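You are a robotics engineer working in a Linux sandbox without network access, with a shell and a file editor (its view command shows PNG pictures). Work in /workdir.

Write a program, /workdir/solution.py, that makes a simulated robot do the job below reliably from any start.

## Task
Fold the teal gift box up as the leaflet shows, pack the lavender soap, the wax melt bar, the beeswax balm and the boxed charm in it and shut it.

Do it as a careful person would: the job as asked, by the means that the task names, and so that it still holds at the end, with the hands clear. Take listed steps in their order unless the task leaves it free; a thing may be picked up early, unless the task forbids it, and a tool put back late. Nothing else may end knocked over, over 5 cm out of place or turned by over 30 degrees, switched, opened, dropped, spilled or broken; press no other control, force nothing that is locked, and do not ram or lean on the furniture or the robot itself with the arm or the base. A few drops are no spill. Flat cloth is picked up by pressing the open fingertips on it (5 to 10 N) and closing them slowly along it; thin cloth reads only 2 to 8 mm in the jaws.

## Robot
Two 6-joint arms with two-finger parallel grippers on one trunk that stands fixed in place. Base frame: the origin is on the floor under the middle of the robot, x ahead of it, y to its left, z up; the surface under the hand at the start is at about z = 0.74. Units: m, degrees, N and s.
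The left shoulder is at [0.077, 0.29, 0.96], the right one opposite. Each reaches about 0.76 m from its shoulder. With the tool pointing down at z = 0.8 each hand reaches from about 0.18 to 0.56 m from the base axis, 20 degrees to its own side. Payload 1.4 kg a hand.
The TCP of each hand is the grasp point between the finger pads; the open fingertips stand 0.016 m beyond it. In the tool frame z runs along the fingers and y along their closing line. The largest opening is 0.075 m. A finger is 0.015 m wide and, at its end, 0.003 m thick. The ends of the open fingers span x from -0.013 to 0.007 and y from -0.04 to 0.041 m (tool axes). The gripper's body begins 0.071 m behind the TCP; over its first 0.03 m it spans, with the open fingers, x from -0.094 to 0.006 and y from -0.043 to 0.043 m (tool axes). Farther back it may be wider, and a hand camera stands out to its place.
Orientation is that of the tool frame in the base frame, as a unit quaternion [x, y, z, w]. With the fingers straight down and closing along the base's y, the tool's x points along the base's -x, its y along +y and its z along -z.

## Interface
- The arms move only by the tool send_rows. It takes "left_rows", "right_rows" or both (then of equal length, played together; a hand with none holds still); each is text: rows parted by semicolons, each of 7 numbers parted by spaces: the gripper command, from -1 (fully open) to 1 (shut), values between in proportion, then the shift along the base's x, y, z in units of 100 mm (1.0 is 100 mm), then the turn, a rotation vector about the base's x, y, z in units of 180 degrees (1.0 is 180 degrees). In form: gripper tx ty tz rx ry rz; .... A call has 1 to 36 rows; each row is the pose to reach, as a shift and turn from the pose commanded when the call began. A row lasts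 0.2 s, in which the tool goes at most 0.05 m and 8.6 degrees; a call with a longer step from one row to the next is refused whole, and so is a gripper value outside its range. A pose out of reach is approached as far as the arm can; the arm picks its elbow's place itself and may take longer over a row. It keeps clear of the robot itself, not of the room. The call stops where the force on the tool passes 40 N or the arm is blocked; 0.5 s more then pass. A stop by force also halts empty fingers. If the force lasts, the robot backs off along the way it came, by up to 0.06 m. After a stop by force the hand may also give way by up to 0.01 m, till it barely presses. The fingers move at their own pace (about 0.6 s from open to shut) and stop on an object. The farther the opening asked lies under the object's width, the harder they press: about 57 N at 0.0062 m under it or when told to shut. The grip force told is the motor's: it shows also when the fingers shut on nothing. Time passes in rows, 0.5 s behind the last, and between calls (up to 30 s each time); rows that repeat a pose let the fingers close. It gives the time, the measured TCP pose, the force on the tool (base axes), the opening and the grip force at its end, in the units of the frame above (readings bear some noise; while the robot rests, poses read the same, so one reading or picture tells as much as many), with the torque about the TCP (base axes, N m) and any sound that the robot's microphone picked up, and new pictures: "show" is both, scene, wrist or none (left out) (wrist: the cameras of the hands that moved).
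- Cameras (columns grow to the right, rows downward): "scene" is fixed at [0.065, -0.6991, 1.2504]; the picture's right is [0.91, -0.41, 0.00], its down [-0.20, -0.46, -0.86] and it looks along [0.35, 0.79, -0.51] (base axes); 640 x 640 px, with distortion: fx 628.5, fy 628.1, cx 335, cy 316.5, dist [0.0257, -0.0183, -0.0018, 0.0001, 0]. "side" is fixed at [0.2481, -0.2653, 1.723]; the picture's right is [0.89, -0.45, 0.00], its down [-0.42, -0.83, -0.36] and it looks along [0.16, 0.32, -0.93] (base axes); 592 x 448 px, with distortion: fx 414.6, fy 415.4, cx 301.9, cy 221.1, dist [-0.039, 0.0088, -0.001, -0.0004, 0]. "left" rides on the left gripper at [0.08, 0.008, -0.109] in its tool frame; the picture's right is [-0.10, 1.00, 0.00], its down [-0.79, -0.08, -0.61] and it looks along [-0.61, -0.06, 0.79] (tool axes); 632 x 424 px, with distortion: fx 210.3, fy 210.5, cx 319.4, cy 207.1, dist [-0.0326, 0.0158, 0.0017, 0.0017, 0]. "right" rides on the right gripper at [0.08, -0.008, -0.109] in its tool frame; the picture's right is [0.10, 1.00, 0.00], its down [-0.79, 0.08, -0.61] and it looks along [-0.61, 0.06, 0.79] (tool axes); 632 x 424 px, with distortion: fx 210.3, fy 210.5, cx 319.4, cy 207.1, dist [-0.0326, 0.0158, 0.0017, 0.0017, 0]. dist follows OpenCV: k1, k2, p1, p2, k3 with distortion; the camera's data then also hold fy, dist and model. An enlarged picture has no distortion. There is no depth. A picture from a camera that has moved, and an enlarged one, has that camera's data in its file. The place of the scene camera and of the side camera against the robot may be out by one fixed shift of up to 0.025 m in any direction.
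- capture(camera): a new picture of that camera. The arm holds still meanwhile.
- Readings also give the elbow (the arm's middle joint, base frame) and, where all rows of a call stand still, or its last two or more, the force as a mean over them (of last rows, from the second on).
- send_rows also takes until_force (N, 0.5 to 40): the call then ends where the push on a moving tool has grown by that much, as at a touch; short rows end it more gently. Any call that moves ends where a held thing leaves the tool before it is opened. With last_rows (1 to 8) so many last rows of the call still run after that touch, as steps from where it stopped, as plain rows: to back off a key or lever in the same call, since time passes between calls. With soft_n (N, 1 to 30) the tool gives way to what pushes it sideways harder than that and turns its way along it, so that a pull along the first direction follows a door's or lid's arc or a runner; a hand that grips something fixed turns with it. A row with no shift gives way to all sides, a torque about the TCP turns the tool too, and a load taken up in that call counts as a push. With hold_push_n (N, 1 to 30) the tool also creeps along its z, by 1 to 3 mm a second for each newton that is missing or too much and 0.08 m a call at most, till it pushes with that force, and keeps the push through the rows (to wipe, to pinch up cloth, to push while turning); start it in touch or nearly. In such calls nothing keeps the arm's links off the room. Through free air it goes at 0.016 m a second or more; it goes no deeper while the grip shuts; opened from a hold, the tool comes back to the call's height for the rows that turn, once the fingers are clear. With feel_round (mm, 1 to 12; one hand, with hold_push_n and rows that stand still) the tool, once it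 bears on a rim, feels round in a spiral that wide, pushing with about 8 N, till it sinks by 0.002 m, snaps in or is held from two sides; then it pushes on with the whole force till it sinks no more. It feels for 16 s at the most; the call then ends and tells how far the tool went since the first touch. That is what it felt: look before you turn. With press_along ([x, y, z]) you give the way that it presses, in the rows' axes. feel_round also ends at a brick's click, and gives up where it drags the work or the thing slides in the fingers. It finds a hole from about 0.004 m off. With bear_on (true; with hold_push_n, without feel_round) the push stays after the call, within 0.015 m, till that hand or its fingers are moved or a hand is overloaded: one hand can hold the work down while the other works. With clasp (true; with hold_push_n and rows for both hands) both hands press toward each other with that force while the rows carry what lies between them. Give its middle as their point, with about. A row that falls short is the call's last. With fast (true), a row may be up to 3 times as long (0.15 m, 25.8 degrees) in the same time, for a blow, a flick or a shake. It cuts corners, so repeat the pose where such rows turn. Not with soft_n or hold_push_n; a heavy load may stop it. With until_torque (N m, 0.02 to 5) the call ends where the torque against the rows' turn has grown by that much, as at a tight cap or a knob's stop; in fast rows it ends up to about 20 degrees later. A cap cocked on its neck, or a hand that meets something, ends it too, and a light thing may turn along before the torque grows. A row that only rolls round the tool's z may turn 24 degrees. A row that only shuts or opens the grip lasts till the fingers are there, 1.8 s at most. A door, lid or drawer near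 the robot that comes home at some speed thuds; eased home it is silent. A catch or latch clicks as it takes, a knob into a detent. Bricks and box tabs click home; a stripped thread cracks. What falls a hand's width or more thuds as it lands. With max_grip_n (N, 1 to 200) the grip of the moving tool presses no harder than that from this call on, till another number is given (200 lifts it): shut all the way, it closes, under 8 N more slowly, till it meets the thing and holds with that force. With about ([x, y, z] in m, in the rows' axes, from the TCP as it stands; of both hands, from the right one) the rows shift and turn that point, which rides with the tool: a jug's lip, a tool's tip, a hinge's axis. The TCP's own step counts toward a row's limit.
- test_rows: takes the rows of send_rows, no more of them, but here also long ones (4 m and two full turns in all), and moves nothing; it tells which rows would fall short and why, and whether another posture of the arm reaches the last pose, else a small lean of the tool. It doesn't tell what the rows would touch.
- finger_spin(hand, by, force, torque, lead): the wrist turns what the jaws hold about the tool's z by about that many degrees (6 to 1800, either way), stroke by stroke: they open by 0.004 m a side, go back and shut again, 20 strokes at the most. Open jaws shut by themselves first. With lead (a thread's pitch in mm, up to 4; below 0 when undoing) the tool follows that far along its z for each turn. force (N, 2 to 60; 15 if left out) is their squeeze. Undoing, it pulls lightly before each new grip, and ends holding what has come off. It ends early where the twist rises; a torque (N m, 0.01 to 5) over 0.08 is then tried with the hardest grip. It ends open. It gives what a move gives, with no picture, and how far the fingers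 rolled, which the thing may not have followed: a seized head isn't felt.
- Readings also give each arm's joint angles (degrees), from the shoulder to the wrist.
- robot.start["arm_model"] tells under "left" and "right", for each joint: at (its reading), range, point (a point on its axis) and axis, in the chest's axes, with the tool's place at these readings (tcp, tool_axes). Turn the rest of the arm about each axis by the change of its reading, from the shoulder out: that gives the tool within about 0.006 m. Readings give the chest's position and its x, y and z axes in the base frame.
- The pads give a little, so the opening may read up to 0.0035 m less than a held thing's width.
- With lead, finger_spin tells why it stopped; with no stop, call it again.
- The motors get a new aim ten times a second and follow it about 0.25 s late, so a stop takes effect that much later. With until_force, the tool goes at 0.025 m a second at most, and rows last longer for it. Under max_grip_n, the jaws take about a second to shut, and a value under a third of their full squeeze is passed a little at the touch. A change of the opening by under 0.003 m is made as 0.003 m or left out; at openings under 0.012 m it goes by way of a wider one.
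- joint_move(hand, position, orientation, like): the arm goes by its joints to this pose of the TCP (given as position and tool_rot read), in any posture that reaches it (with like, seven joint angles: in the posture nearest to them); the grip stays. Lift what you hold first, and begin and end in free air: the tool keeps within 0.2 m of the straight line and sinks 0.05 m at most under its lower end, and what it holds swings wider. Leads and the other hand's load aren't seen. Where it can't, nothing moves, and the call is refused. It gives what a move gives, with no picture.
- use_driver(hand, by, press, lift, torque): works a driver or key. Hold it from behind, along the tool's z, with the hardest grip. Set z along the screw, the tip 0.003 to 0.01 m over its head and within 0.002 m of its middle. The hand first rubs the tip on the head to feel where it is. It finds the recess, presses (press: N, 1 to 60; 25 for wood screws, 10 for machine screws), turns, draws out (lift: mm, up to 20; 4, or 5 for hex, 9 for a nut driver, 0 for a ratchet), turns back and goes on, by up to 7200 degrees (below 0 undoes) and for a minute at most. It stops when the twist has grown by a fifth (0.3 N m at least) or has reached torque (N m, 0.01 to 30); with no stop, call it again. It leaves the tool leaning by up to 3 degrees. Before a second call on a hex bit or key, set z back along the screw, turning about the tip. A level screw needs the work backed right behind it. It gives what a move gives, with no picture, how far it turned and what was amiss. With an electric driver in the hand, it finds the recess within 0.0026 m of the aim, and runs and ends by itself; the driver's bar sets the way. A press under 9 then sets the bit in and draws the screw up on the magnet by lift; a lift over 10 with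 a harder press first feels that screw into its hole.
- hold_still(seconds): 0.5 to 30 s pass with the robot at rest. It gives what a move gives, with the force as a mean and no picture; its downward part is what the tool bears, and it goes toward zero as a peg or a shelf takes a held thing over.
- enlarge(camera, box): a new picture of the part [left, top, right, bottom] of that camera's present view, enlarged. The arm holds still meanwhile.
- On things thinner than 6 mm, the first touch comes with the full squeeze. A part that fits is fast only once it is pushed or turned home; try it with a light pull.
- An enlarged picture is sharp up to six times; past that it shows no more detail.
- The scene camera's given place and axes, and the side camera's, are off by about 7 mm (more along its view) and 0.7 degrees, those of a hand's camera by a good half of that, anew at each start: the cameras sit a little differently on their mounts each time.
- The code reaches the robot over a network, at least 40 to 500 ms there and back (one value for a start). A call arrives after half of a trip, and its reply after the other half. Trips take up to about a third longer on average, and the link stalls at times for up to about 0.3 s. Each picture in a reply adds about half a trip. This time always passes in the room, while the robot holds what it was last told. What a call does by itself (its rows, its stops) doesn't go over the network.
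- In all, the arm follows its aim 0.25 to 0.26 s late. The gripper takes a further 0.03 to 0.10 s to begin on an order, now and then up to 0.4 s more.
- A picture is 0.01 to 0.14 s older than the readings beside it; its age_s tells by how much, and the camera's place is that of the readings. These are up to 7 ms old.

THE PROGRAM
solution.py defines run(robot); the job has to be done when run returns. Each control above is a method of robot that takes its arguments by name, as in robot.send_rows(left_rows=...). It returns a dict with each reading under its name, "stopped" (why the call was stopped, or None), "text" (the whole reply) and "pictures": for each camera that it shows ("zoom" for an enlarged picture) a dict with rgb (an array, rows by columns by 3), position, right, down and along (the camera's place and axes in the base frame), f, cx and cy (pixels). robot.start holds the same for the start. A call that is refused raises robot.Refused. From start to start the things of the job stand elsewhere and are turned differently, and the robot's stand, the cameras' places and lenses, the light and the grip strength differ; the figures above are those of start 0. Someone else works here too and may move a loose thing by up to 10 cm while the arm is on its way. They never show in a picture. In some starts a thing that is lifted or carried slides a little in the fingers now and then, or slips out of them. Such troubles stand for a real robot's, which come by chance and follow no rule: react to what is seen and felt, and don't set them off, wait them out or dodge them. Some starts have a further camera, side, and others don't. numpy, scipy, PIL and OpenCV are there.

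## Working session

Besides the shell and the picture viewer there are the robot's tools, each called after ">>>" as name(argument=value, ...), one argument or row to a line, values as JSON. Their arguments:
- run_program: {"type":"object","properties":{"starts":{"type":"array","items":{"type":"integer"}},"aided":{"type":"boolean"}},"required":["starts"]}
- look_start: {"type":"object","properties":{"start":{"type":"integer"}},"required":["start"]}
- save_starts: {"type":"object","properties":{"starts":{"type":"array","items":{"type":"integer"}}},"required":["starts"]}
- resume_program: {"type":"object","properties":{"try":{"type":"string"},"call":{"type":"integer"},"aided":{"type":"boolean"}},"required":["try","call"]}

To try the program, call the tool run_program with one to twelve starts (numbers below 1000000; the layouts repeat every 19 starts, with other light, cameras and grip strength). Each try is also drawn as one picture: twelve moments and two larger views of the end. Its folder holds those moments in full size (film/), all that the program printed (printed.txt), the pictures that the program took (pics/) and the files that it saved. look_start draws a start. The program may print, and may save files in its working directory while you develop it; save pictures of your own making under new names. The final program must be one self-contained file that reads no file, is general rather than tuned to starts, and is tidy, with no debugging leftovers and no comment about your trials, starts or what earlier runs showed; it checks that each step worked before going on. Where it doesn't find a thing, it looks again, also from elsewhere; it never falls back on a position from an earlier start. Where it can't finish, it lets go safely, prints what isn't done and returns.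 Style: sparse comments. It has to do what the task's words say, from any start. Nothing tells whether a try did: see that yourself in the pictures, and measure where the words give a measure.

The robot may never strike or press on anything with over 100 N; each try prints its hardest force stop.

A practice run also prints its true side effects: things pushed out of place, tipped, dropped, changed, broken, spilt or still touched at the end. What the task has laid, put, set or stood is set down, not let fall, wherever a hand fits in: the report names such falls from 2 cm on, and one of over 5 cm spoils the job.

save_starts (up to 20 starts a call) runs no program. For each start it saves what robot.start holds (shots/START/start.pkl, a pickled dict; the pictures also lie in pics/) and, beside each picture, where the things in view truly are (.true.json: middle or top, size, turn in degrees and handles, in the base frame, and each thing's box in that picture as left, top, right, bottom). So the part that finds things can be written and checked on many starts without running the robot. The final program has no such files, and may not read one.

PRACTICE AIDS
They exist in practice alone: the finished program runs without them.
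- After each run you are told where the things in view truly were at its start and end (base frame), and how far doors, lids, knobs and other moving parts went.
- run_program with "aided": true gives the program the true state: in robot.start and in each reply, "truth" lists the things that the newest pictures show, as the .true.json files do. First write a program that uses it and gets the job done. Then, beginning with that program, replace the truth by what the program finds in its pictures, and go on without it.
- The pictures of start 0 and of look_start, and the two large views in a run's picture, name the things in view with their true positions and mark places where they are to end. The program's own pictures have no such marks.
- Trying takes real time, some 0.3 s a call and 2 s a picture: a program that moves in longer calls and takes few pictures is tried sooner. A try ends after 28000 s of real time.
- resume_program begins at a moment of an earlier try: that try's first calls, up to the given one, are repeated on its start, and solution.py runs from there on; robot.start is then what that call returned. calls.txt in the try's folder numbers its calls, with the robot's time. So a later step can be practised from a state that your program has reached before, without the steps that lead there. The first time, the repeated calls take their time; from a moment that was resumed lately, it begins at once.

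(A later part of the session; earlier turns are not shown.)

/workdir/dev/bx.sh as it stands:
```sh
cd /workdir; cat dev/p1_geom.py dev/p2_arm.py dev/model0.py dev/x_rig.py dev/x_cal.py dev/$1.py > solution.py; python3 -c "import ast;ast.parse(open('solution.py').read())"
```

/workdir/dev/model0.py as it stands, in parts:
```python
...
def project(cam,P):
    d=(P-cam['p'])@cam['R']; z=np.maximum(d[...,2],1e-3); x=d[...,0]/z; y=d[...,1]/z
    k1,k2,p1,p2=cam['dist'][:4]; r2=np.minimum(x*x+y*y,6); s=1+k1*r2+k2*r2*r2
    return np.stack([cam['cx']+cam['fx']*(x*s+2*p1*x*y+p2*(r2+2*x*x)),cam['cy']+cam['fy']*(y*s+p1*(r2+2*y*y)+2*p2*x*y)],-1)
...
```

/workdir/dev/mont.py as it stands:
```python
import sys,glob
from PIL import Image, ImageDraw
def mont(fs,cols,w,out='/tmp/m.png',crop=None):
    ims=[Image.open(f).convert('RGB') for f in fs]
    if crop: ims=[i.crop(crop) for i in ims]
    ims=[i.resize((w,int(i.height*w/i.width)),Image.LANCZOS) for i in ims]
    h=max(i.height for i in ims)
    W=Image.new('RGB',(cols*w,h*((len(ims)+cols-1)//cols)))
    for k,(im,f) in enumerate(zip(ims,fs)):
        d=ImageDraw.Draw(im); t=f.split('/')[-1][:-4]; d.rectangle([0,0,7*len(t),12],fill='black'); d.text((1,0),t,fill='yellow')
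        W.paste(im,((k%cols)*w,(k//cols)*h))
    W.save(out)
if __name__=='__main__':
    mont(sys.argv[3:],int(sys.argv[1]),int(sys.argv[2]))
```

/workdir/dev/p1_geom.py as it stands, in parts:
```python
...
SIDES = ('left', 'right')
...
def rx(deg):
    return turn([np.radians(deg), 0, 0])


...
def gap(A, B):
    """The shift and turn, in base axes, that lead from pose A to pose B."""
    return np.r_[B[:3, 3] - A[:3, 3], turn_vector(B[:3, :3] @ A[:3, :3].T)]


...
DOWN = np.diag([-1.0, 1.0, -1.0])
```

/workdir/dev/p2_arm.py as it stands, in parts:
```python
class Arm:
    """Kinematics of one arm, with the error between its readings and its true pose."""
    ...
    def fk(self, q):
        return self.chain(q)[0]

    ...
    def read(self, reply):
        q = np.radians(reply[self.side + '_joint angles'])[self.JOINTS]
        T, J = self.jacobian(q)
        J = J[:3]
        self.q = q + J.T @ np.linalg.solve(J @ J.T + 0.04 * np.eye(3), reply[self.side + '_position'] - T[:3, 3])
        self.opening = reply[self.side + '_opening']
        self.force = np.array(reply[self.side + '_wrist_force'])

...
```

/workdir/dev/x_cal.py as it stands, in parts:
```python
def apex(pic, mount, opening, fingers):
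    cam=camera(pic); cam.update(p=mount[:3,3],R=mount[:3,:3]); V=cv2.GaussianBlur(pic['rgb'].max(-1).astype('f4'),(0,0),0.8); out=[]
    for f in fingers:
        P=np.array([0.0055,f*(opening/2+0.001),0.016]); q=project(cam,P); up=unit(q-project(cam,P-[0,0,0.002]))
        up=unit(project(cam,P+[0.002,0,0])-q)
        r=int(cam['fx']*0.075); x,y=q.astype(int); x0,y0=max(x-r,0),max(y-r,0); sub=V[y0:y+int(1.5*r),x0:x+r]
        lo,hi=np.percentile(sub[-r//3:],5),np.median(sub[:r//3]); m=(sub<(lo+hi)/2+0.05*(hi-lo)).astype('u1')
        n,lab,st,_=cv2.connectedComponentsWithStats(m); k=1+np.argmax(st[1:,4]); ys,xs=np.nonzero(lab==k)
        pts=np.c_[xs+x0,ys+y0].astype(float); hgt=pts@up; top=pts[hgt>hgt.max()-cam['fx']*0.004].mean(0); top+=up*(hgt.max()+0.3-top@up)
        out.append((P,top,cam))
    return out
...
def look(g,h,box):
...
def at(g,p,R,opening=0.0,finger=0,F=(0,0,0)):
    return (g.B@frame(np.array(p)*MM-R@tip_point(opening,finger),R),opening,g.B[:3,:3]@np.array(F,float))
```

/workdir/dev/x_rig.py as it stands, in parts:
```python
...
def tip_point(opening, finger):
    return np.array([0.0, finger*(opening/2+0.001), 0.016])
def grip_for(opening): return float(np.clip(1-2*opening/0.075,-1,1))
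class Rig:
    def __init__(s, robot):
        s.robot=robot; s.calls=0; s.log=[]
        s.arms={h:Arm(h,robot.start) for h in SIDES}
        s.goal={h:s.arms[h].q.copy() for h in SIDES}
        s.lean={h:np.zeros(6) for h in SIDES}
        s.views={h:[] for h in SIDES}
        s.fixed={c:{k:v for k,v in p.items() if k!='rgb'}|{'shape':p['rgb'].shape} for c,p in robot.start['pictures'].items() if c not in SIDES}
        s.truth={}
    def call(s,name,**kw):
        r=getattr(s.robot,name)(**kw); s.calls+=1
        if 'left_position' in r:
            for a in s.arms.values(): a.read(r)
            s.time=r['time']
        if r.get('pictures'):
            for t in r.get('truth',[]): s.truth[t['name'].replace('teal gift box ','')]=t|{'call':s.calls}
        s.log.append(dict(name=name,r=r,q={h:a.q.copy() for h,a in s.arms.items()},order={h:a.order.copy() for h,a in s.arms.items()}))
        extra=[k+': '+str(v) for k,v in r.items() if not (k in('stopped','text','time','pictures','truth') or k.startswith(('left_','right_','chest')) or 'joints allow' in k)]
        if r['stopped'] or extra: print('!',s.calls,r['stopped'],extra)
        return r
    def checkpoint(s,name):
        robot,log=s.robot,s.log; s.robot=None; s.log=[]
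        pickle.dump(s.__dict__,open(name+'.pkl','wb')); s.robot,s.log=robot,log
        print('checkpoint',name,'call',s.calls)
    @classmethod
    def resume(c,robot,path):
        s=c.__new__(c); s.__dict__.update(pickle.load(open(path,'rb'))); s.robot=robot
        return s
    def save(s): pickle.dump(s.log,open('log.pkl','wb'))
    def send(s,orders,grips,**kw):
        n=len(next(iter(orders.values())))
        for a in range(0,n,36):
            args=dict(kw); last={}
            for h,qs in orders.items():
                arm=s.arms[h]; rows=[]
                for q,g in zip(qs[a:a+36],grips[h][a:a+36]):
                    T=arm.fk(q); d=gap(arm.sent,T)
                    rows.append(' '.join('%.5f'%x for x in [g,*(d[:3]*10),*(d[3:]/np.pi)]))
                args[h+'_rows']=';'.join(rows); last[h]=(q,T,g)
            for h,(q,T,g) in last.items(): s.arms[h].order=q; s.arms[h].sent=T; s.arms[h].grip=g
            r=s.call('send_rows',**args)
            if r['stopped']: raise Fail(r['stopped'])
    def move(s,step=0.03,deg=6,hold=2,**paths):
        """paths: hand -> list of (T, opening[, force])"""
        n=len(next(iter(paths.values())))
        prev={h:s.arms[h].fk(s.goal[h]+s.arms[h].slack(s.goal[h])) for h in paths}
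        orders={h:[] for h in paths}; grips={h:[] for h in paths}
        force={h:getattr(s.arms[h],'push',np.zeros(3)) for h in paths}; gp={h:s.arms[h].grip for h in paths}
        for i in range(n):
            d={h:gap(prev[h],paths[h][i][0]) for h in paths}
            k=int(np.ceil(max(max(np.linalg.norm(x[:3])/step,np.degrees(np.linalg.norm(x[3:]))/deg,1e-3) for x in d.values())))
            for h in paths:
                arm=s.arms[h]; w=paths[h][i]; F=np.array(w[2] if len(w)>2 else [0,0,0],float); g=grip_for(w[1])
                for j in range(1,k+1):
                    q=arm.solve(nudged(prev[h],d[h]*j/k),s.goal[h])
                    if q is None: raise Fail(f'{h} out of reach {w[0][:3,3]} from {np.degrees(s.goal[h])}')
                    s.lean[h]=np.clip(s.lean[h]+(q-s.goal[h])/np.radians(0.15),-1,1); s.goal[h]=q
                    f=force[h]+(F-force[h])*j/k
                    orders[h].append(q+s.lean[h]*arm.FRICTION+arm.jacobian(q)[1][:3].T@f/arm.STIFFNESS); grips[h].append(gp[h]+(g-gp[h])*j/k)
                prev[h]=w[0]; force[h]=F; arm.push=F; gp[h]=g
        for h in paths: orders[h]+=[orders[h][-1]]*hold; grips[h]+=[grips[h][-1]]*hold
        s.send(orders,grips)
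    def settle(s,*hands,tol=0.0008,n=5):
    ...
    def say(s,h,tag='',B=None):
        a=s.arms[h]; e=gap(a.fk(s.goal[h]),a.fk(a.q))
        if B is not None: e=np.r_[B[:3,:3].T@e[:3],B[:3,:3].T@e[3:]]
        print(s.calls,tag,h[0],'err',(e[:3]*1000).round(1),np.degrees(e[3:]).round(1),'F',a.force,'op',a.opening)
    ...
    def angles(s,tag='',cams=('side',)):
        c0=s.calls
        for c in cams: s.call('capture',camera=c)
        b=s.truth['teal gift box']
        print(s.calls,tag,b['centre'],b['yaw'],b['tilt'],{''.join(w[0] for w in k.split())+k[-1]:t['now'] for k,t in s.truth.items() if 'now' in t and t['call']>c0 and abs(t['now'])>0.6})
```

>>> run_program(
  starts=[6],
  aided=true,
)

```text
start 6: the program crashed; ended at 27 s after 17 calls; force stops 0; side effects: none; picture: runs/006_start6/film.png
truly, at the start (base frame, m): teal gift box middle [0.386, -0.015, 0.741], turned -100.0 degrees; lavender soap middle [0.34, 0.211, 0.749], turned -44.0 degrees; teal gift box inside top [0.388, -0.015, 0.743], turned -100.0 degrees; wax melt bar middle [0.445, 0.23, 0.748], turned -3.0 degrees; beeswax balm middle [0.358, -0.214, 0.749], turned -13.0 degrees; boxed charm middle [0.567, -0.224, 0.748], turned -34.0 degrees; teal gift box right front ear middle [0.267, -0.11, 0.741], turned to -0.0 degrees (shut 90.0, open 0.0); teal gift box left front ear middle [0.305, 0.115, 0.741], turned to -0.0 degrees (shut 90.0, open 0.0); teal gift box right side middle [0.367, -0.127, 0.741], turned to 0.0 degrees (shut 90.0, open 0.0); teal gift box left side middle [0.406, 0.098, 0.741], turned to 0.0 degrees (shut 90.0, open 0.0); teal gift box front wall middle [0.288, 0.002, 0.741], turned to -0.0 degrees (shut 90.0, open 0.0); teal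 gift box wall top middle [0.263, 0.006, 0.741], turned to -0.0 degrees (shut 90.0, open 0.0); teal gift box inner wall middle [0.238, 0.011, 0.741], turned to -0.0 degrees (shut 90.0, open 0.0); teal gift box right back ear middle [0.464, -0.144, 0.741], turned to 0.0 degrees (shut 90.0, open 0.0); teal gift box left back ear middle [0.503, 0.081, 0.741], turned to 0.0 degrees (shut 90.0, open 0.0); teal gift box back wall middle [0.484, -0.032, 0.741], turned to -0.0 degrees (shut 90.0, open 0.0)
truly, at the end (base frame, m): teal gift box middle [0.386, -0.015, 0.741], turned -100.0 degrees; lavender soap middle [0.34, 0.211, 0.749], turned -44.0 degrees; teal gift box inside top [0.388, -0.015, 0.743], turned -100.0 degrees; wax melt bar middle [0.445, 0.23, 0.748], turned -3.0 degrees; beeswax balm middle [0.358, -0.214, 0.749], turned -13.0 degrees; boxed charm middle [0.567, -0.224, 0.748], turned -34.0 degrees; teal gift box left side middle [0.406, 0.098, 0.741], turned to 0.0 degrees (shut 90.0, open 0.0); teal gift box right side middle [0.367, -0.127, 0.741], turned to 0.0 degrees (shut 90.0, open 0.0); teal gift box right back ear middle [0.464, -0.144, 0.741], turned to 0.0 degrees (shut 90.0, open 0.0); teal gift box left back ear middle [0.503, 0.081, 0.741], turned to 0.0 degrees (shut 90.0, open 0.0); teal gift box left front ear middle [0.305, 0.115, 0.741], turned to -0.0 degrees (shut 90.0, open 0.0); teal gift box right front ear middle [0.267, -0.11, 0.741], turned to -0.0 degrees (shut 90.0, open 0.0); teal gift box back wall middle [0.484, -0.032, 0.741], turned to -0.0 degrees (shut 90.0, open 0.0); teal gift box front wall middle [0.288, 0.002, 0.741], turned to -0.0 degrees (shut 90.0, open 0.0); teal gift box right lid wing middle [0.562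, -0.151, 0.741], turned to 0.0 degrees (shut 90.0, open 0.0); teal gift box left lid wing middle [0.597, 0.054, 0.741], turned to 0.0 degrees (shut 90.0, open 0.0)
truly, parts that move: teal gift box right front ear turns from 90 (shut) to 0 (open) degrees: -0 at the start, -0 to -0 on the way, -0 at the end; teal gift box left front ear turns from 90 (shut) to 0 (open) degrees: -0 at the start, -0 to -0 on the way, -0 at the end; teal gift box right side turns from 90 (shut) to 0 (open) degrees: 0 at the start, 0 to 0 on the way, 0 at the end; teal gift box left side turns from 90 (shut) to 0 (open) degrees: 0 at the start, 0 to 0 on the way, 0 at the end; teal gift box front wall turns from 90 (shut) to 0 (open) degrees: -0 at the start, -0 to -0 on the way, -0 at the end; teal gift box wall top turns from 90 (shut) to 0 (open) degrees: -0 at the start, -0 to -0 on the way, -0 at the end; teal gift box inner wall turns from 90 (shut) to 0 (open) degrees: -0 at the start, -0 to -0 on the way, -0 at the end; teal gift box right back ear turns from 90 (shut) to 0 (open) degrees: 0 at the start, 0 to 0 on the way, 0 at the end
! 3 None ['3.29 times; it has an f, cx and cy of its own: ']
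mount [-7.3  1.3  8.5] [-0.  -0.1  0.   0.1]
! 4 None ['taken: ']
look left 181 0.12 [ -0.1 -11.1  18.8] [-4.6 -5.3 -1.6]
! 6 None ['taken: ']
look left 167 0.16 [ 3.  10.9 -6. ] [-1.4 -0.9  0.8]
! 8 None ['taken: ']
look left 105 0.13 [-7.2 -3.3 -2.7] [ 0.6  0.1 -0.2]
! 11 None ['3.29 times; it has an f, cx and cy of its own: ']
mount [0.5 2.1 5.1] [-0.   0.1  0.  -0.1]
! 12 None ['taken: ']
look right 205 0.15 [ 0.7  6.7 18.2] [ 3.2 -3.3 -0.4]
! 14 None ['taken: ']
look right 179 0.13 [-0.2 -8.  -3.6] [ 0.6 -0.4  0.2]
! 16 None ['taken: ']
look right 110 0.14 [-2.7  2.8 -3.3] [-0.3 -0.2 -0.1]
Traceback (most recent call last):
  File "solution.py", line 390, in run
    g=setup(robot); B=g.B
  File "solution.py", line 384, in setup
    g.checkpoint('cal')
    ~~~~~~~~~~~~^^^^^^^
  File "solution.py", line 270, in checkpoint
    pickle.dump(s.__dict__,open(name+'.pkl','wb')); s.robot,s.log=robot,log
    ~~~~~~~~~~~^^^^^^^^^^^^^^^^^^^^^^^^^^^^^^^^^^^
_pickle.PicklingError: Can't pickle <class '<run_path>.Arm'>: import of module '<run_path>' failed
```

```bash
cd /workdir; cat dev/p1_geom.py dev/p2_arm.py dev/model0.py dev/x_rig.py dev/x_cal.py > /tmp/l.py; cat >> /tmp/l.py <<'E'
from scipy.optimize import least_squares
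D=[]
for s in range(19):
    d=pickle.load(open(f'shots/{s}/start.pkl','rb'))
    for h in SIDES:
        arm=Arm(h,d); p=dict(d['pictures'][h]); p['rgb']=cv2.resize(p['rgb'],None,fx=3,fy=3,interpolation=cv2.INTER_CUBIC)
        p['f']*=3;p['fy']*=3;p['cx']=p['cx']*3+1;p['cy']=p['cy']*3+1
        f=apex(p,arm.mount,0.075,(-1,1)); D.append((h,f))
for h in SIDES:
    q=np.array([[f[0][1],f[1][1]] for hh,f in D if hh==h]).reshape(-1,4)/3
    print(h,np.median(q,0),q.std(0),'sep',np.sort(np.hypot(q[:,0]-q[:,2],q[:,1]-q[:,3])).round(1))
def res(x):
    return np.concatenate([project(c,np.array([x[0],x[1+k],0.016]))-q for h,f in D for k,(P,q,c) in enumerate(f)])/3
s=least_squares(res,[0.005,-0.04,0.04],loss='soft_l1',f_scale=3); print(s.x,res(s.x).std())
E
python3 /tmp/l.py
```

```text
left [262.8123 187.1124 375.7046 176.8846] [3.3036 2.6779 5.1268 4.9215] sep [ 99.5 107.8 110.7 111.8 112.  113.  113.4 113.7 114.2 116.3 116.4 116.5 117.7 118.4 118.6 118.9 119.  120.3 123.9]
right [262.1696 177.207  377.5358 186.8575] [4.2001 3.1764 2.7936 2.816 ] sep [107.5 107.9 109.  111.3 111.4 112.1 113.1 113.4 113.4 113.7 115.8 116.5 116.6 117.7 117.9 118.4 118.5 119.3 123. ]
[ 0.0055 -0.0401  0.0396] 3.7537208852381543
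```

```bash
cd /workdir; python3 - <<'E'
import re
s=open('dev/x_rig.py').read()
s=s.replace("""        robot,log=s.robot,s.log; s.robot=None; s.log=[]
        pickle.dump(s.__dict__,open(name+'.pkl','wb')); s.robot,s.log=robot,log
""","""        pickle.dump(s.__dict__|dict(robot=None,log=[],arms={h:a.__dict__ for h,a in s.arms.items()}),open(name+'.pkl','wb'))
""")
s=s.replace("""s.robot=robot
        return s""","""s.robot=robot
        for h,d in list(s.arms.items()): s.arms[h]=Arm.__new__(Arm); s.arms[h].__dict__.update(d)
        return s""")
s=s.replace("or 'joints allow' in k)","or 'joints allow' in k or k=='taken' or 'of its own' in k)")
s=s.replace("opening/2+0.001)","opening/2+0.0015)")
open('dev/x_rig.py','w').write(s)
s=open('dev/x_cal.py').read()
s=s.replace("f*(opening/2+0.001)","f*(opening/2+0.003)")
open('dev/x_cal.py','w').write(s)
E
sh dev/bx.sh e3
```

```text
(no output)
```

>>> run_program(
  starts=[6],
  aided=true,
)

```text
start 6: the program ran to its end; ended at 58 s after 48 calls; force stops 0; side effects: gw box is still touched; picture: runs/007_start6/film.png
truly, at the start (base frame, m): teal gift box middle [0.386, -0.015, 0.741], turned -100.0 degrees; lavender soap middle [0.34, 0.211, 0.749], turned -44.0 degrees; teal gift box inside top [0.388, -0.015, 0.743], turned -100.0 degrees; wax melt bar middle [0.445, 0.23, 0.748], turned -3.0 degrees; beeswax balm middle [0.358, -0.214, 0.749], turned -13.0 degrees; boxed charm middle [0.567, -0.224, 0.748], turned -34.0 degrees; teal gift box right front ear middle [0.267, -0.11, 0.741], turned to -0.0 degrees (shut 90.0, open 0.0); teal gift box left front ear middle [0.305, 0.115, 0.741], turned to -0.0 degrees (shut 90.0, open 0.0); teal gift box right side middle [0.367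, -0.127, 0.741], turned to 0.0 degrees (shut 90.0, open 0.0); teal gift box left side middle [0.406, 0.098, 0.741], turned to 0.0 degrees (shut 90.0, open 0.0); teal gift box front wall middle [0.288, 0.002, 0.741], turned to -0.0 degrees (shut 90.0, open 0.0); teal gift box wall top middle [0.263, 0.006, 0.741], turned to -0.0 degrees (shut 90.0, open 0.0); teal gift box inner wall middle [0.238, 0.011, 0.741], turned to -0.0 degrees (shut 90.0, open 0.0); teal gift box right back ear middle [0.464, -0.144, 0.741], turned to 0.0 degrees (shut 90.0, open 0.0); teal gift box left back ear middle [0.503, 0.081, 0.741], turned to 0.0 degrees (shut 90.0, open 0.0); teal gift box back wall middle [0.484, -0.032, 0.741], turned to -0.0 degrees (shut 90.0, open 0.0)
truly, at the end (base frame, m): teal gift box middle [0.389, -0.007, 0.741], turned -101.0 degrees; lavender soap middle [0.34, 0.211, 0.749], turned -44.0 degrees; teal gift box inside top [0.391, -0.007, 0.743], turned -101.0 degrees; wax melt bar middle [0.445, 0.23, 0.748], turned -3.0 degrees; beeswax balm middle [0.358, -0.214, 0.749], turned -16.0 degrees; boxed charm middle [0.567, -0.224, 0.748], turned -34.0 degrees; teal gift box right side middle [0.368, -0.119, 0.741], turned to -0.0 degrees (shut 90.0, open 0.0); teal gift box left side middle [0.41, 0.105, 0.742], turned to 0.0 degrees (shut 90.0, open 0.0); teal gift box back wall middle [0.487, -0.025, 0.741], turned to 0.0 degrees (shut 90.0, open 0.0); teal gift box front wall middle [0.292, 0.012, 0.742], turned to 0.0 degrees (shut 90.0, open 0.0); teal gift box right back ear middle [0.465, -0.137, 0.742], turned to 0.0 degrees (shut 90.0, open 0.0); teal gift box right front ear middle [0.268, -0.1, 0.742], turned to 0.0 degrees (shut 90.0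, open 0.0); teal gift box wall top middle [0.266, 0.016, 0.742], turned to -0.0 degrees (shut 90.0, open 0.0); teal gift box left back ear middle [0.507, 0.087, 0.742], turned to 0.0 degrees (shut 90.0, open 0.0); teal gift box left front ear middle [0.31, 0.124, 0.742], turned to 0.0 degrees (shut 90.0, open 0.0); teal gift box inner wall middle [0.241, 0.021, 0.742], turned to -0.0 degrees (shut 90.0, open 0.0)
truly, parts that move: teal gift box right front ear turns from 90 (shut) to 0 (open) degrees: -0 at the start, -0 to -0 on the way, 0 at the end; teal gift box left front ear turns from 90 (shut) to 0 (open) degrees: -0 at the start, -0 to -0 on the way, 0 at the end; teal gift box right side turns from 90 (shut) to 0 (open) degrees: 0 at the start, 0 to 0.1 on the way, -0 at the end; teal gift box left side turns from 90 (shut) to 0 (open) degrees: 0 at the start, 0 to 0 on the way, 0 at the end; teal gift box front wall turns from 90 (shut) to 0 (open) degrees: -0 at the start, -0 to -0 on the way, 0 at the end; teal gift box wall top turns from 90 (shut) to 0 (open) degrees: -0 at the start, -0 to -0 on the way, -0 at the end; teal gift box inner wall turns from 90 (shut) to 0 (open) degrees: -0 at the start, -0 to -0 on the way, -0 at the end; teal gift box right back ear turns from 90 (shut) to 0 (open) degrees: 0 at the start, 0 to 0 on the way, 0 at the end
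 -3.4] [-1.3 -0.6  0.7]
look left 110 0.13 [-4.9 -1.3 -2.7] [ 0.4  0.2 -0.2]
mount [ 4.4  1.9 -1.1] [-0.   0.1  0.  -0.1]
look right 207 0.13 [ 4.9  6.5 11.7] [ 3.3 -3.3 -0.4]
look right 175 0.16 [ 1.8 -2.6 -2.7] [ 0.6 -0.2  0.4]
look right 112 0.11 [-1.6  0.7 -2.3] [-0.1 -0.1 -0.2]
checkpoint cal call 17
21  l err [ 0.2  0.4 -0.6] [0.1 0.  0.1] F [-4.   1.1  0.5] op 0.0
21  r err [-0.  -0.5  0. ] [-0.1  0.1 -0.2] F [ 1.1  0.1 -1.7] op 0.0749
look left 143 0.19 [ 0.6 -2.8 -2. ] [-0.1 -0.5 -0.2]
look right 178 0.15 [ 0.5 -2.3 -1.4] [0.5 0.1 0.3]
24 10 l err [0.1 0.3 1.1] [ 0.1 -0.1  0.1] F [0.2 0.  1.8] op 0.0
24 10 r err [-0.6 -0.  -1.7] [-0.1  0.3  0.1] F [1.  0.1 1.6] op 0.0749
25 6 l err [-0.4  0.6  0.2] [0.2 0.  0.1] F [-0.9 -0.5  1.2] op 0.0
25 6 r err [-2.  -0.2 -1.2] [-0.   0.4  0.1] F [ 0.  -0.4  1.6] op 0.0749
26 3 l err [-0.3  0.6  3.3] [0.1 0.1 0.1] F [-0.5  0.   3.1] op 0.0
26 3 r err [-1.9 -0.4  0.5] [-0.1  0.4  0.1] F [ 0.5 -0.4  4.5] op 0.0749
27 0 l err [-0.2  0.5  6.2] [-0.2  0.1  0.2] F [-0.9  0.3  4.4] op 0.0
27 0 r err [-1.3  0.8  4. ] [0.7 0.3 0.1] F [-0.9  0.2  5.6] op 0.0749
28 -3 l err [-0.   0.3  9. ] [-0.4  0.2  0.2] F [-1.7  1.3  5.8] op 0.0
28 -3 r err [-1.1  3.3  6.8] [1.8 0.5 0.1] F [-1.1  0.2  4.9] op 0.0746
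29  l err [0.3 1.7 2.3] [ 0.  -0.1  0.2] F [ 0.2 -2.1  5.8] op 0.0
29  r err [-0.7  2.9  3.5] [1.6 0.4 0. ] F [1.3 0.5 0.4] op 0.0746
checkpoint down call 29
31 -140 r err [-0.7 -3.3  2.4] [ 0.3  1.3 -1. ] F [-3.  -4.1  6.9] op 0.0746
32 -140 [0.386, -0.015, 0.741] -100.0 0 {}
33 -135 r err [-0.1 -7.6  2.2] [-0.2  2.  -1.9] F [-2.9 -6.6 10.3] op 0.0746
34 -135 [0.386, -0.015, 0.741] -100.0 0 {}
35 -130 r err [  0.4 -11.8   2.4] [-0.7  2.6 -2.5] F [-3.9 -9.2 12.7] op 0.0746
36 -130 [0.386, -0.015, 0.741] -100.0 0 {}
37 -120 r err [  1.  -20.5   2.2] [-2.1  3.6 -3.6] F [ -5.2 -14.3  17.2] op 0.0749
38 -120 [0.386, -0.015, 0.741] -100.0 0 {}
39 -110 r err [  1.6 -28.6   1.8] [-4.1  4.2 -4.6] F [ -6.2 -18.7  20.9] op 0.0749
40 -110 [0.386, -0.015, 0.741] -100.0 0 {}
41 5 r err [ -0.8 -14.   -3.1] [-4.2  1.4 -1.8] F [-0.9 -4.6 -0.5] op 0.0749
42 5 [0.389, -0.007, 0.741] -101.0 0 {}
43 10 r err [ -0.9 -13.9  -8.1] [-4.2  1.3 -1.8] F [-0.1 -4.8 -1.9] op 0.0749
44 10 [0.389, -0.007, 0.741] -101.0 0 {}
45 20 r err [-1.  -3.6 -4.3] [-1.9  0.4 -0.6] F [ 0.  -1.2 -1.9] op 0.0749
46 20 [0.389, -0.007, 0.741] -101.0 0 {}
47 30 r err [ 2.3 -2.  -4.4] [-1.4 -0.4 -0.6] F [-0.9 -0.3 -1.7] op 0.0749
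48 30 [0.389, -0.007, 0.741] -101.0 0 {}
```

```bash
cd /workdir; cat > dev/e3.py <<'E'

def run(robot):
    g=Rig.resume(robot,'/workdir/runs/007_start6/cal.pkl'); B=g.B
    try:
        RL=rx(-25)@DOWN; RR=rx(12)@DOWN
        g.move(left=[at(g,[0,55,20],RL)],right=[at(g,[0,-146,15],RR,0.075,-1)])
        g.settle('left','right')
        look(g,'left',g.box);look(g,'right',g.box)
        g.move(left=[at(g,[0,55,3],RL)],right=[at(g,[0,-146,3],RR,0.075,-1)],step=0.004)
        g.move(left=[at(g,[0,55,3],RL,F=(0,0,-15))],right=[at(g,[0,-146,-1],RR,0.075,-1)]); g.say('left','',B); g.say('right','',B)
        g.checkpoint('down')
        for y,f in ((-139,0),(-137,2),(-137,4),(-137,6)):
            g.move(right=[at(g,[0,y,0],RR,0.075,-1,F=(0,f,0))],step=0.004); g.say('right',y,B)
        g.angles(y,('right',))
        for a in (5,10,20,30,45,60):
            c,s=np.cos(np.radians(a)),np.sin(np.radians(a))
            g.move(right=[at(g,[0,-91.5-45.5*c,45.5*s],RR,0.075,-1,F=(0,5*c*(a<25),-5*s*(a<25)))],step=0.004); g.say('right',a,B)
            g.angles(a,('right',))
    finally: g.save()
E
sh dev/bx.sh e3
```

```text
(no output)
```

>>> resume_program(
  try="007_start6",
  call=17,
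  aided=true,
)

```text
start 6: the program crashed; ended at 38 s after 10 calls; force stops 0; side effects: gw box is still touched; picture: runs/008_start6/film.png
truly, at the start (base frame, m): teal gift box middle [0.386, -0.015, 0.741], turned -100.0 degrees; lavender soap middle [0.34, 0.211, 0.749], turned -44.0 degrees; teal gift box inside top [0.388, -0.015, 0.743], turned -100.0 degrees; wax melt bar middle [0.445, 0.23, 0.748], turned -3.0 degrees; beeswax balm middle [0.358, -0.214, 0.749], turned -13.0 degrees; boxed charm middle [0.567, -0.224, 0.748], turned -34.0 degrees; teal gift box right front ear middle [0.267, -0.11, 0.741], turned to -0.0 degrees (shut 90.0, open 0.0); teal gift box left front ear middle [0.305, 0.115, 0.741], turned to -0.0 degrees (shut 90.0, open 0.0); teal gift box right side middle [0.367, -0.127, 0.741], turned to 0.0 degrees (shut 90.0, open 0.0); teal gift box left side middle [0.406, 0.098, 0.741], turned to 0.0 degrees (shut 90.0, open 0.0); teal gift box front wall middle [0.288, 0.002, 0.741], turned to -0.0 degrees (shut 90.0, open 0.0); teal gift box wall top middle [0.263, 0.006, 0.741], turned to -0.0 degrees (shut 90.0, open 0.0); teal gift box inner wall middle [0.238, 0.011, 0.741], turned to -0.0 degrees (shut 90.0, open 0.0); teal gift box right back ear middle [0.464, -0.144, 0.741], turned to 0.0 degrees (shut 90.0, open 0.0); teal gift box left back ear middle [0.503, 0.081, 0.741], turned to 0.0 degrees (shut 90.0, open 0.0); teal gift box back wall middle [0.484, -0.032, 0.741], turned to -0.0 degrees (shut 90.0, open 0.0)
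truly, at the end (base frame, m): teal gift box middle [0.386, -0.015, 0.741], turned -100.0 degrees; lavender soap middle [0.34, 0.211, 0.749], turned -44.0 degrees; teal gift box inside top [0.388, -0.015, 0.743], turned -100.0 degrees; wax melt bar middle [0.445, 0.23, 0.748], turned -3.0 degrees; beeswax balm middle [0.358, -0.214, 0.749], turned -13.0 degrees; boxed charm middle [0.567, -0.224, 0.748], turned -34.0 degrees; teal gift box right side middle [0.367, -0.127, 0.741], turned to -0.0 degrees (shut 90.0, open 0.0); teal gift box left side middle [0.406, 0.098, 0.741], turned to 0.0 degrees (shut 90.0, open 0.0); teal gift box right back ear middle [0.464, -0.144, 0.741], turned to 0.0 degrees (shut 90.0, open 0.0); teal gift box right front ear middle [0.267, -0.11, 0.742], turned to 0.0 degrees (shut 90.0, open 0.0); teal gift box left back ear middle [0.503, 0.081, 0.742], turned to 0.0 degrees (shut 90.0, open 0.0); teal gift box left front ear middle [0.305, 0.115, 0.742], turned to 0.0 degrees (shut 90.0, open 0.0); teal gift box back wall middle [0.484, -0.032, 0.741], turned to -0.0 degrees (shut 90.0, open 0.0); teal gift box front wall middle [0.288, 0.002, 0.741], turned to 0.0 degrees (shut 90.0, open 0.0); teal gift box wall top middle [0.263, 0.006, 0.742], turned to -0.0 degrees (shut 90.0, open 0.0); teal gift box inner wall middle [0.238, 0.011, 0.742], turned to -0.0 degrees (shut 90.0, open 0.0)
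truly, parts that move: teal gift box right front ear turns from 90 (shut) to 0 (open) degrees: -0 at the start, -0 to -0 on the way, 0 at the end; teal gift box left front ear turns from 90 (shut) to 0 (open) degrees: -0 at the start, -0 to -0 on the way, 0 at the end; teal gift box right side turns from 90 (shut) to 0 (open) degrees: 0 at the start, 0 to 0 on the way, -0 at the end; teal gift box left side turns from 90 (shut) to 0 (open) degrees: 0 at the start, 0 to 0 on the way, 0 at the end; teal gift box front wall turns from 90 (shut) to 0 (open) degrees: -0 at the start, -0 to -0 on the way, 0 at the end; teal gift box wall top turns from 90 (shut) to 0 (open) degrees: -0 at the start, -0 to -0 on the way, -0 at the end; teal gift box inner wall turns from 90 (shut) to 0 (open) degrees: -0 at the start, -0 to -0 on the way, -0 at the end; teal gift box right back ear turns from 90 (shut) to 0 (open) degrees: 0 at the start, 0 to 0 on the way, 0 at the end
look left 155 0.2 [ 1.8  0.1 -2. ] [-0.  -0.3  0.2]
look right 136 0.16 [ 0.4 -1.1 -0.9] [-0.1  0.1 -0.2]
Traceback (most recent call last):
  File "solution.py", line 397, in run
    g.move(left=[at(g,[0,55,3],RL,F=(0,0,-15))],right=[at(g,[0,-146,-1],RR,0.075,-1)]); g.say('left','',B); g.say('right','',B)
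    ~~~~~~^^^^^^^^^^^^^^^^^^^^^^^^^^^^^^^^^^^^^^^^^^^^^^^^^^^^^^^^^^^^^^^^^^^^^^^^^^^^
  File "solution.py", line 309, in move
    s.send(orders,grips)
    ~~~~~~^^^^^^^^^^^^^^
  File "solution.py", line 288, in send
    r=s.call('send_rows',**args)
  File "solution.py", line 258, in call
    r=getattr(s.robot,name)(**kw); s.calls+=1
Refused: row 1 steps farther than a row can; nothing moved
```

```bash
cd /workdir; python3 - <<'E'
s=open('dev/x_rig.py').read()
s=s.replace("""        n=len(next(iter(orders.values())))
        for a in range(0,n,36):""","""        prev={h:s.arms[h].order for h in orders}; o2={h:[] for h in orders}; g2={h:[] for h in orders}
        for i in range(len(next(iter(orders.values())))):
            d=[gap(s.arms[h].fk(prev[h]),s.arms[h].fk(orders[h][i])) for h in orders]
            k=1+int(max(max(np.linalg.norm(x[:3])/0.047,np.degrees(np.linalg.norm(x[3:]))/8.2) for x in d))
            for h in orders:
                o2[h]+=[prev[h]+(orders[h][i]-prev[h])*j/k for j in range(1,k+1)]; g2[h]+=[grips[h][i]]*k; prev[h]=orders[h][i]
        orders,grips=o2,g2
        n=len(next(iter(orders.values())))
        for a in range(0,n,36):""")
s=s.replace("""            for h in paths:
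                arm=s.arms[h]; w=paths[h][i];""","""            k=max([k]+[int(np.linalg.norm(np.array(paths[h][i][2] if len(paths[h][i])>2 else [0,0,0])-force[h])/3) for h in paths])
            for h in paths:
                arm=s.arms[h]; w=paths[h][i];""")
open('dev/x_rig.py','w').write(s)
E
sh dev/bx.sh e3
```

```text
(no output)
```

>>> resume_program(
  try="007_start6",
  call=17,
  aided=true,
)

```text
start 6: the program ran to its end; ended at 55 s after 27 calls; force stops 0; side effects: gw box is still touched; picture: runs/009_start6/film.png
truly, at the start (base frame, m): teal gift box middle [0.386, -0.015, 0.741], turned -100.0 degrees; lavender soap middle [0.34, 0.211, 0.749], turned -44.0 degrees; teal gift box inside top [0.388, -0.015, 0.743], turned -100.0 degrees; wax melt bar middle [0.445, 0.23, 0.748], turned -3.0 degrees; beeswax balm middle [0.358, -0.214, 0.749], turned -13.0 degrees; boxed charm middle [0.567, -0.224, 0.748], turned -34.0 degrees; teal gift box right front ear middle [0.267, -0.11, 0.741], turned to -0.0 degrees (shut 90.0, open 0.0); teal gift box left front ear middle [0.305, 0.115, 0.741], turned to -0.0 degrees (shut 90.0, open 0.0); teal gift box right side middle [0.367, -0.127, 0.741], turned to 0.0 degrees (shut 90.0, open 0.0); teal gift box left side middle [0.406, 0.098, 0.741], turned to 0.0 degrees (shut 90.0, open 0.0); teal gift box front wall middle [0.288, 0.002, 0.741], turned to -0.0 degrees (shut 90.0, open 0.0); teal gift box wall top middle [0.263, 0.006, 0.741], turned to -0.0 degrees (shut 90.0, open 0.0); teal gift box inner wall middle [0.238, 0.011, 0.741], turned to -0.0 degrees (shut 90.0, open 0.0); teal gift box right back ear middle [0.464, -0.144, 0.741], turned to 0.0 degrees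 (shut 90.0, open 0.0); teal gift box left back ear middle [0.503, 0.081, 0.741], turned to 0.0 degrees (shut 90.0, open 0.0); teal gift box back wall middle [0.484, -0.032, 0.741], turned to -0.0 degrees (shut 90.0, open 0.0)
truly, at the end (base frame, m): teal gift box middle [0.386, -0.015, 0.741], turned -100.0 degrees; lavender soap middle [0.34, 0.211, 0.749], turned -44.0 degrees; teal gift box inside top [0.388, -0.015, 0.743], turned -100.0 degrees; wax melt bar middle [0.445, 0.23, 0.748], turned -3.0 degrees; beeswax balm middle [0.358, -0.214, 0.749], turned -13.0 degrees; boxed charm middle [0.567, -0.224, 0.748], turned -34.0 degrees; teal gift box left side middle [0.406, 0.098, 0.741], turned to 0.0 degrees (shut 90.0, open 0.0); teal gift box right side middle [0.367, -0.127, 0.742], turned to 1.0 degrees (shut 90.0, open 0.0); teal gift box left back ear middle [0.503, 0.08, 0.741], turned to 0.0 degrees (shut 90.0, open 0.0); teal gift box left front ear middle [0.305, 0.115, 0.742], turned to -0.0 degrees (shut 90.0, open 0.0); teal gift box back wall middle [0.484, -0.032, 0.741], turned to 0.0 degrees (shut 90.0, open 0.0); teal gift box front wall middle [0.288, 0.002, 0.742], turned to -0.0 degrees (shut 90.0, open 0.0); teal gift box right back ear middle [0.464, -0.144, 0.742], turned to 0.0 degrees (shut 90.0, open 0.0); teal gift box right front ear middle [0.267, -0.11, 0.742], turned to 0.0 degrees (shut 90.0, open 0.0); teal gift box wall top middle [0.263, 0.006, 0.742], turned to -0.0 degrees (shut 90.0, open 0.0); teal gift box inner wall middle [0.238, 0.011, 0.742], turned to -0.0 degrees (shut 90.0, open 0.0)
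truly, parts that move: teal gift box right front ear turns from 90 (shut) to 0 (open) degrees: -0 at the start, -0 to -0 on the way, 0 at the end; teal gift box left front ear turns from 90 (shut) to 0 (open) degrees: -0 at the start, -0 to -0 on the way, -0 at the end; teal gift box right side turns from 90 (shut) to 0 (open) degrees: 0 at the start, 0 to 1.6 on the way, 1 at the end; teal gift box left side turns from 90 (shut) to 0 (open) degrees: 0 at the start, 0 to 0 on the way, 0 at the end; teal gift box front wall turns from 90 (shut) to 0 (open) degrees: -0 at the start, -0 to -0 on the way, -0 at the end; teal gift box wall top turns from 90 (shut) to 0 (open) degrees: -0 at the start, -0 to -0 on the way, -0 at the end; teal gift box inner wall turns from 90 (shut) to 0 (open) degrees: -0 at the start, -0 to -0 on the way, -0 at the end; teal gift box right back ear turns from 90 (shut) to 0 (open) degrees: 0 at the start, 0 to 0 on the way, 0 at the end
look left 155 0.19 [ 1.6 -0.3 -2.1] [-0.  -0.4 -0. ]
look right 134 0.16 [ 0.2 -0.9 -1.1] [-0.1  0.1 -0.1]
27  l err [-0.8  1.4  1.2] [ 0.6 -0.2 -0.1] F [-2.7  3.1 20. ] op 0.0
27  r err [-1.6 -1.1  1.6] [-0.4  0.3  0.3] F [ 0.  -0.2  4.7] op 0.0749
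checkpoint down call 27
28 -139 r err [-2.5 -3.6  0.4] [-1.   0.4 -0.1] F [-3.  -2.7  1. ] op 0.0749
29 -137 r err [-1.7  0.8  1.7] [-0.5  0.  -0.2] F [-2.1 -1.8  2.2] op 0.0749
30 -137 r err [-1.5  1.3  1.6] [-0.4  0.1 -0.2] F [-4.5 -4.7  2.2] op 0.0749
31 -137 r err [-1.4  1.9  1.8] [-0.3  0.1 -0.3] F [-5.3 -5.8  1.1] op 0.0749
32 -137 [0.386, -0.015, 0.741] -100.0 0 {}
33 5 r err [-1.   1.7 -1.8] [-0.3 -0.  -0.3] F [-2.5 -5.1 -2.2] op 0.0749
34 5 [0.386, -0.015, 0.741] -100.0 0 {}
35 10 r err [-1.1  1.2 -4.9] [-0.3  0.  -0.3] F [-1.1 -4.7 -2.7] op 0.0749
36 10 [0.386, -0.015, 0.741] -100.0 0 {'rse': 1.6}
37 20 r err [ 5.5 17.6  3. ] [ 3.1 -1.4 -0. ] F [ 0.4 -0.3 -1.7] op 0.0749
38 20 [0.386, -0.015, 0.741] -100.0 0 {'rse': 1.0}
39 30 r err [-2.6  1.5 -0.2] [-0.1  0.4 -0.5] F [-0.4 -1.4 -2.2] op 0.0749
40 30 [0.386, -0.015, 0.741] -100.0 0 {'rse': 1.0}
41 45 r err [-2.2 -1.5 -1.4] [-0.2  0.5 -0.2] F [-0.9 -0.6 -1.8] op 0.0749
42 45 [0.386, -0.015, 0.741] -100.0 0 {'rse': 1.0}
43 60 r err [-1.3 -1.1 -1.5] [-0.   0.4 -0.3] F [ 0.  -1.  -2.1] op 0.0749
44 60 [0.386, -0.015, 0.741] -100.0 0 {'rse': 1.0}
```

```bash
cd /workdir; cat > dev/e3.py <<'E'

def run(robot):
    g=Rig.resume(robot,'/workdir/runs/009_start6/down.pkl'); B=g.B
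    def ang():
        g.call('enlarge',camera='right',box=[222,145,322,212]); return g.truth['right side']['now'] if g.truth['right side']['call']==g.calls else None
    try:
        for tilt,f in ((0,5),(30,5),(-6,8)):
            RR=rx(tilt)@DOWN
            g.move(right=[at(g,[0,-146,15],RR,0.075,-1)]); g.settle('right')
            g.move(right=[at(g,[0,-144,-1],RR,0.075,-1)],step=0.004)
            g.move(right=[at(g,[0,-137,0],RR,0.075,-1,F=(0,f,0))],step=0.004); g.say('right',(tilt,f,ang()),B)
            for z in (4,7,10,14,20):
                g.move(right=[at(g,[0,-91.5-np.sqrt(45.5**2-z*z),z],RR,0.075,-1,F=(0,f,0))],step=0.004); g.say('right',(z,ang()),B)
            g.move(right=[at(g,[0,-150,z],RR,0.075,-1),at(g,[0,-150,40],RR,0.075,-1)]); print('rest',ang())
            RR=rx(20)@DOWN
            g.move(right=[at(g,[0,-125,40],RR,0.075,-1),at(g,[0,-130,3],RR,0.075,-1,F=(0,0,-5)),at(g,[0,-130,20],RR,0.075,-1)]); print('reset',ang())
    finally: g.save()
E
sh dev/bx.sh e3
```

```text
(no output)
```

>>> resume_program(
  try="009_start6",
  call=27,
  aided=true,
)

```text
start 6: the program ran to its end; ended at 99 s after 58 calls; force stops 0; side effects: gw box is still touched; picture: runs/010_start6/film.png
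truly, at the start (base frame, m): teal gift box middle [0.386, -0.015, 0.741], turned -100.0 degrees; lavender soap middle [0.34, 0.211, 0.749], turned -44.0 degrees; teal gift box inside top [0.388, -0.015, 0.743], turned -100.0 degrees; wax melt bar middle [0.445, 0.23, 0.748], turned -3.0 degrees; beeswax balm middle [0.358, -0.214, 0.749], turned -13.0 degrees; boxed charm middle [0.567, -0.224, 0.748], turned -34.0 degrees; teal gift box right front ear middle [0.267, -0.11, 0.741], turned to -0.0 degrees (shut 90.0, open 0.0); teal gift box left front ear middle [0.305, 0.115, 0.741], turned to -0.0 degrees (shut 90.0, open 0.0); teal gift box right side middle [0.367, -0.127, 0.741], turned to 0.0 degrees (shut 90.0, open 0.0); teal gift box left side middle [0.406, 0.098, 0.741], turned to 0.0 degrees (shut 90.0, open 0.0); teal gift box front wall middle [0.288, 0.002, 0.741], turned to -0.0 degrees (shut 90.0, open 0.0); teal gift box wall top middle [0.263, 0.006, 0.741], turned to -0.0 degrees (shut 90.0, open 0.0); teal gift box inner wall middle [0.238, 0.011, 0.741], turned to -0.0 degrees (shut 90.0, open 0.0); teal gift box right back ear middle [0.464, -0.144, 0.741], turned to 0.0 degrees (shut 90.0, open 0.0); teal gift box left back ear middle [0.503, 0.081, 0.741], turned to 0.0 degrees (shut 90.0, open 0.0); teal gift box back wall middle [0.484, -0.032, 0.741], turned to -0.0 degrees (shut 90.0, open 0.0)
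truly, at the end (base frame, m): teal gift box middle [0.386, -0.015, 0.741], turned -100.0 degrees; lavender soap middle [0.34, 0.211, 0.749], turned -44.0 degrees; teal gift box inside top [0.388, -0.016, 0.743], turned -100.0 degrees; wax melt bar middle [0.445, 0.23, 0.748], turned -3.0 degrees; beeswax balm middle [0.358, -0.214, 0.749], turned -13.0 degrees; boxed charm middle [0.567, -0.224, 0.748], turned -34.0 degrees; teal gift box right side middle [0.367, -0.128, 0.741], turned to -0.0 degrees (shut 90.0, open 0.0); teal gift box left side middle [0.406, 0.097, 0.741], turned to 0.0 degrees (shut 90.0, open 0.0); teal gift box right back ear middle [0.464, -0.144, 0.742], turned to 0.1 degrees (shut 90.0, open 0.0); teal gift box left back ear middle [0.503, 0.08, 0.741], turned to 0.0 degrees (shut 90.0, open 0.0); teal gift box right front ear middle [0.267, -0.11, 0.742], turned to 0.0 degrees (shut 90.0, open 0.0); teal gift box left front ear middle [0.306, 0.114, 0.742], turned to 0.0 degrees (shut 90.0, open 0.0); teal gift box back wall middle [0.484, -0.032, 0.741], turned to 0.0 degrees (shut 90.0, open 0.0); teal gift box front wall middle [0.289, 0.002, 0.742], turned to 0.0 degrees (shut 90.0, open 0.0); teal gift box wall top middle [0.263, 0.006, 0.742], turned to -0.0 degrees (shut 90.0, open 0.0); teal gift box inner wall middle [0.238, 0.01, 0.742], turned to -0.0 degrees (shut 90.0, open 0.0)
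truly, parts that move: teal gift box right front ear turns from 90 (shut) to 0 (open) degrees: -0 at the start, -0 to -0 on the way, 0 at the end; teal gift box left front ear turns from 90 (shut) to 0 (open) degrees: -0 at the start, -0 to -0 on the way, 0 at the end; teal gift box right side turns from 90 (shut) to 0 (open) degrees: 0 at the start, 0 to 0 on the way, -0 at the end; teal gift box left side turns from 90 (shut) to 0 (open) degrees: 0 at the start, 0 to 0 on the way, 0 at the end; teal gift box front wall turns from 90 (shut) to 0 (open) degrees: -0 at the start, -0 to -0 on the way, 0 at the end; teal gift box wall top turns from 90 (shut) to 0 (open) degrees: -0 at the start, -0 to -0 on the way, -0 at the end; teal gift box inner wall turns from 90 (shut) to 0 (open) degrees: -0 at the start, -0 to -0 on the way, -0 at the end; teal gift box right back ear turns from 90 (shut) to 0 (open) degrees: 0 at the start, 0 to 0.1 on the way, 0.1 at the end
32 (0, 5, -0.0) r err [ 4.  19.9  5.7] [ 3.8 -1.4 -0.4] F [-3.3 -2.4  2.5] op 0.0749
34 (4, -0.0) r err [ 6.5 23.4  3.3] [ 4.5 -1.8 -0.5] F [ 1.5  0.4 -1.9] op 0.0749
36 (7, -0.0) r err [ 7.5 23.7  2. ] [ 4.7 -2.1 -0.5] F [ 0.4  0.1 -1.5] op 0.0749
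38 (10, -0.0) r err [ 7.9 24.9  1.6] [ 5.  -2.4 -0.3] F [-0.1  0.1 -2. ] op 0.0749
40 (14, -0.0) r err [ 8.9 25.1  1.5] [ 5.1 -2.5 -0.3] F [ 0.3 -0.2 -1.4] op 0.0749
42 (20, -0.0) r err [ 8.2 24.9  2.2] [ 5.1 -2.5 -0.3] F [ 0.7 -0.9 -2.4] op 0.0749
rest -0.0
reset -0.0
52 (30, 5, -0.0) r err [-0.5  1.7  1.9] [ 0.2 -0.1 -0.1] F [-3.7 -5.5  2.8] op 0.0749
54 (4, -0.0) r err [ 0.9 13.4  6.7] [ 1.9 -0.6  0.5] F [-0.1  0.5 -1.2] op 0.0749
56 (7, -0.0) r err [ 2.  14.3  6.6] [ 2.5 -0.8  0.3] F [-0.1  0.3 -1.7] op 0.0749
58 (10, -0.0) r err [ 3.3 14.5  5.7] [ 2.6 -1.1  0.4] F [-0.4 -0.5 -2.2] op 0.0749
60 (14, -0.0) r err [ 6.1 15.3  5.8] [ 2.9 -1.6  0.3] F [ 0.  -0.1 -1.7] op 0.0749
62 (20, -0.0) r err [ 5.9 15.   6.4] [ 2.9 -1.5  0.3] F [-0.7  0.1 -1.1] op 0.0749
rest -0.0
reset -0.0
71 (-6, 8, -0.0) r err [ 7.8 37.2  7.6] [ 7.2 -2.2 -0.5] F [-3.1 -3.3  2.1] op 0.0749
73 (4, -0.0) r err [ 9.1 39.3  4.4] [ 7.7 -2.5 -1. ] F [ 0.7 -1.4 -1.7] op 0.0749
75 (7, -0.0) r err [ 9.3 41.5  3.4] [ 8.3 -2.6 -0.9] F [ 0.2 -0.8 -1.6] op 0.0749
77 (10, -0.0) r err [10.4 42.1  2.9] [ 8.6 -2.9 -0.9] F [-0.8 -0.6 -1.3] op 0.0749
79 (14, -0.0) r err [12.2 44.7  2.2] [ 9.1 -3.4 -0.8] F [ 0.3  0.  -2.5] op 0.0749
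81 (20, -0.0) r err [11.5 45.7  2.6] [ 9.1 -3.3 -0.8] F [-0.4 -1.2 -1.8] op 0.0749
rest -0.0
reset -0.0
```

```bash
cd /workdir; python3 dev/mont.py 3 500 $(ls runs/010_start6/pics/*zoom.png | sed -n '1,2p;9,10p;17,18p')
```

```text
(no output)
```

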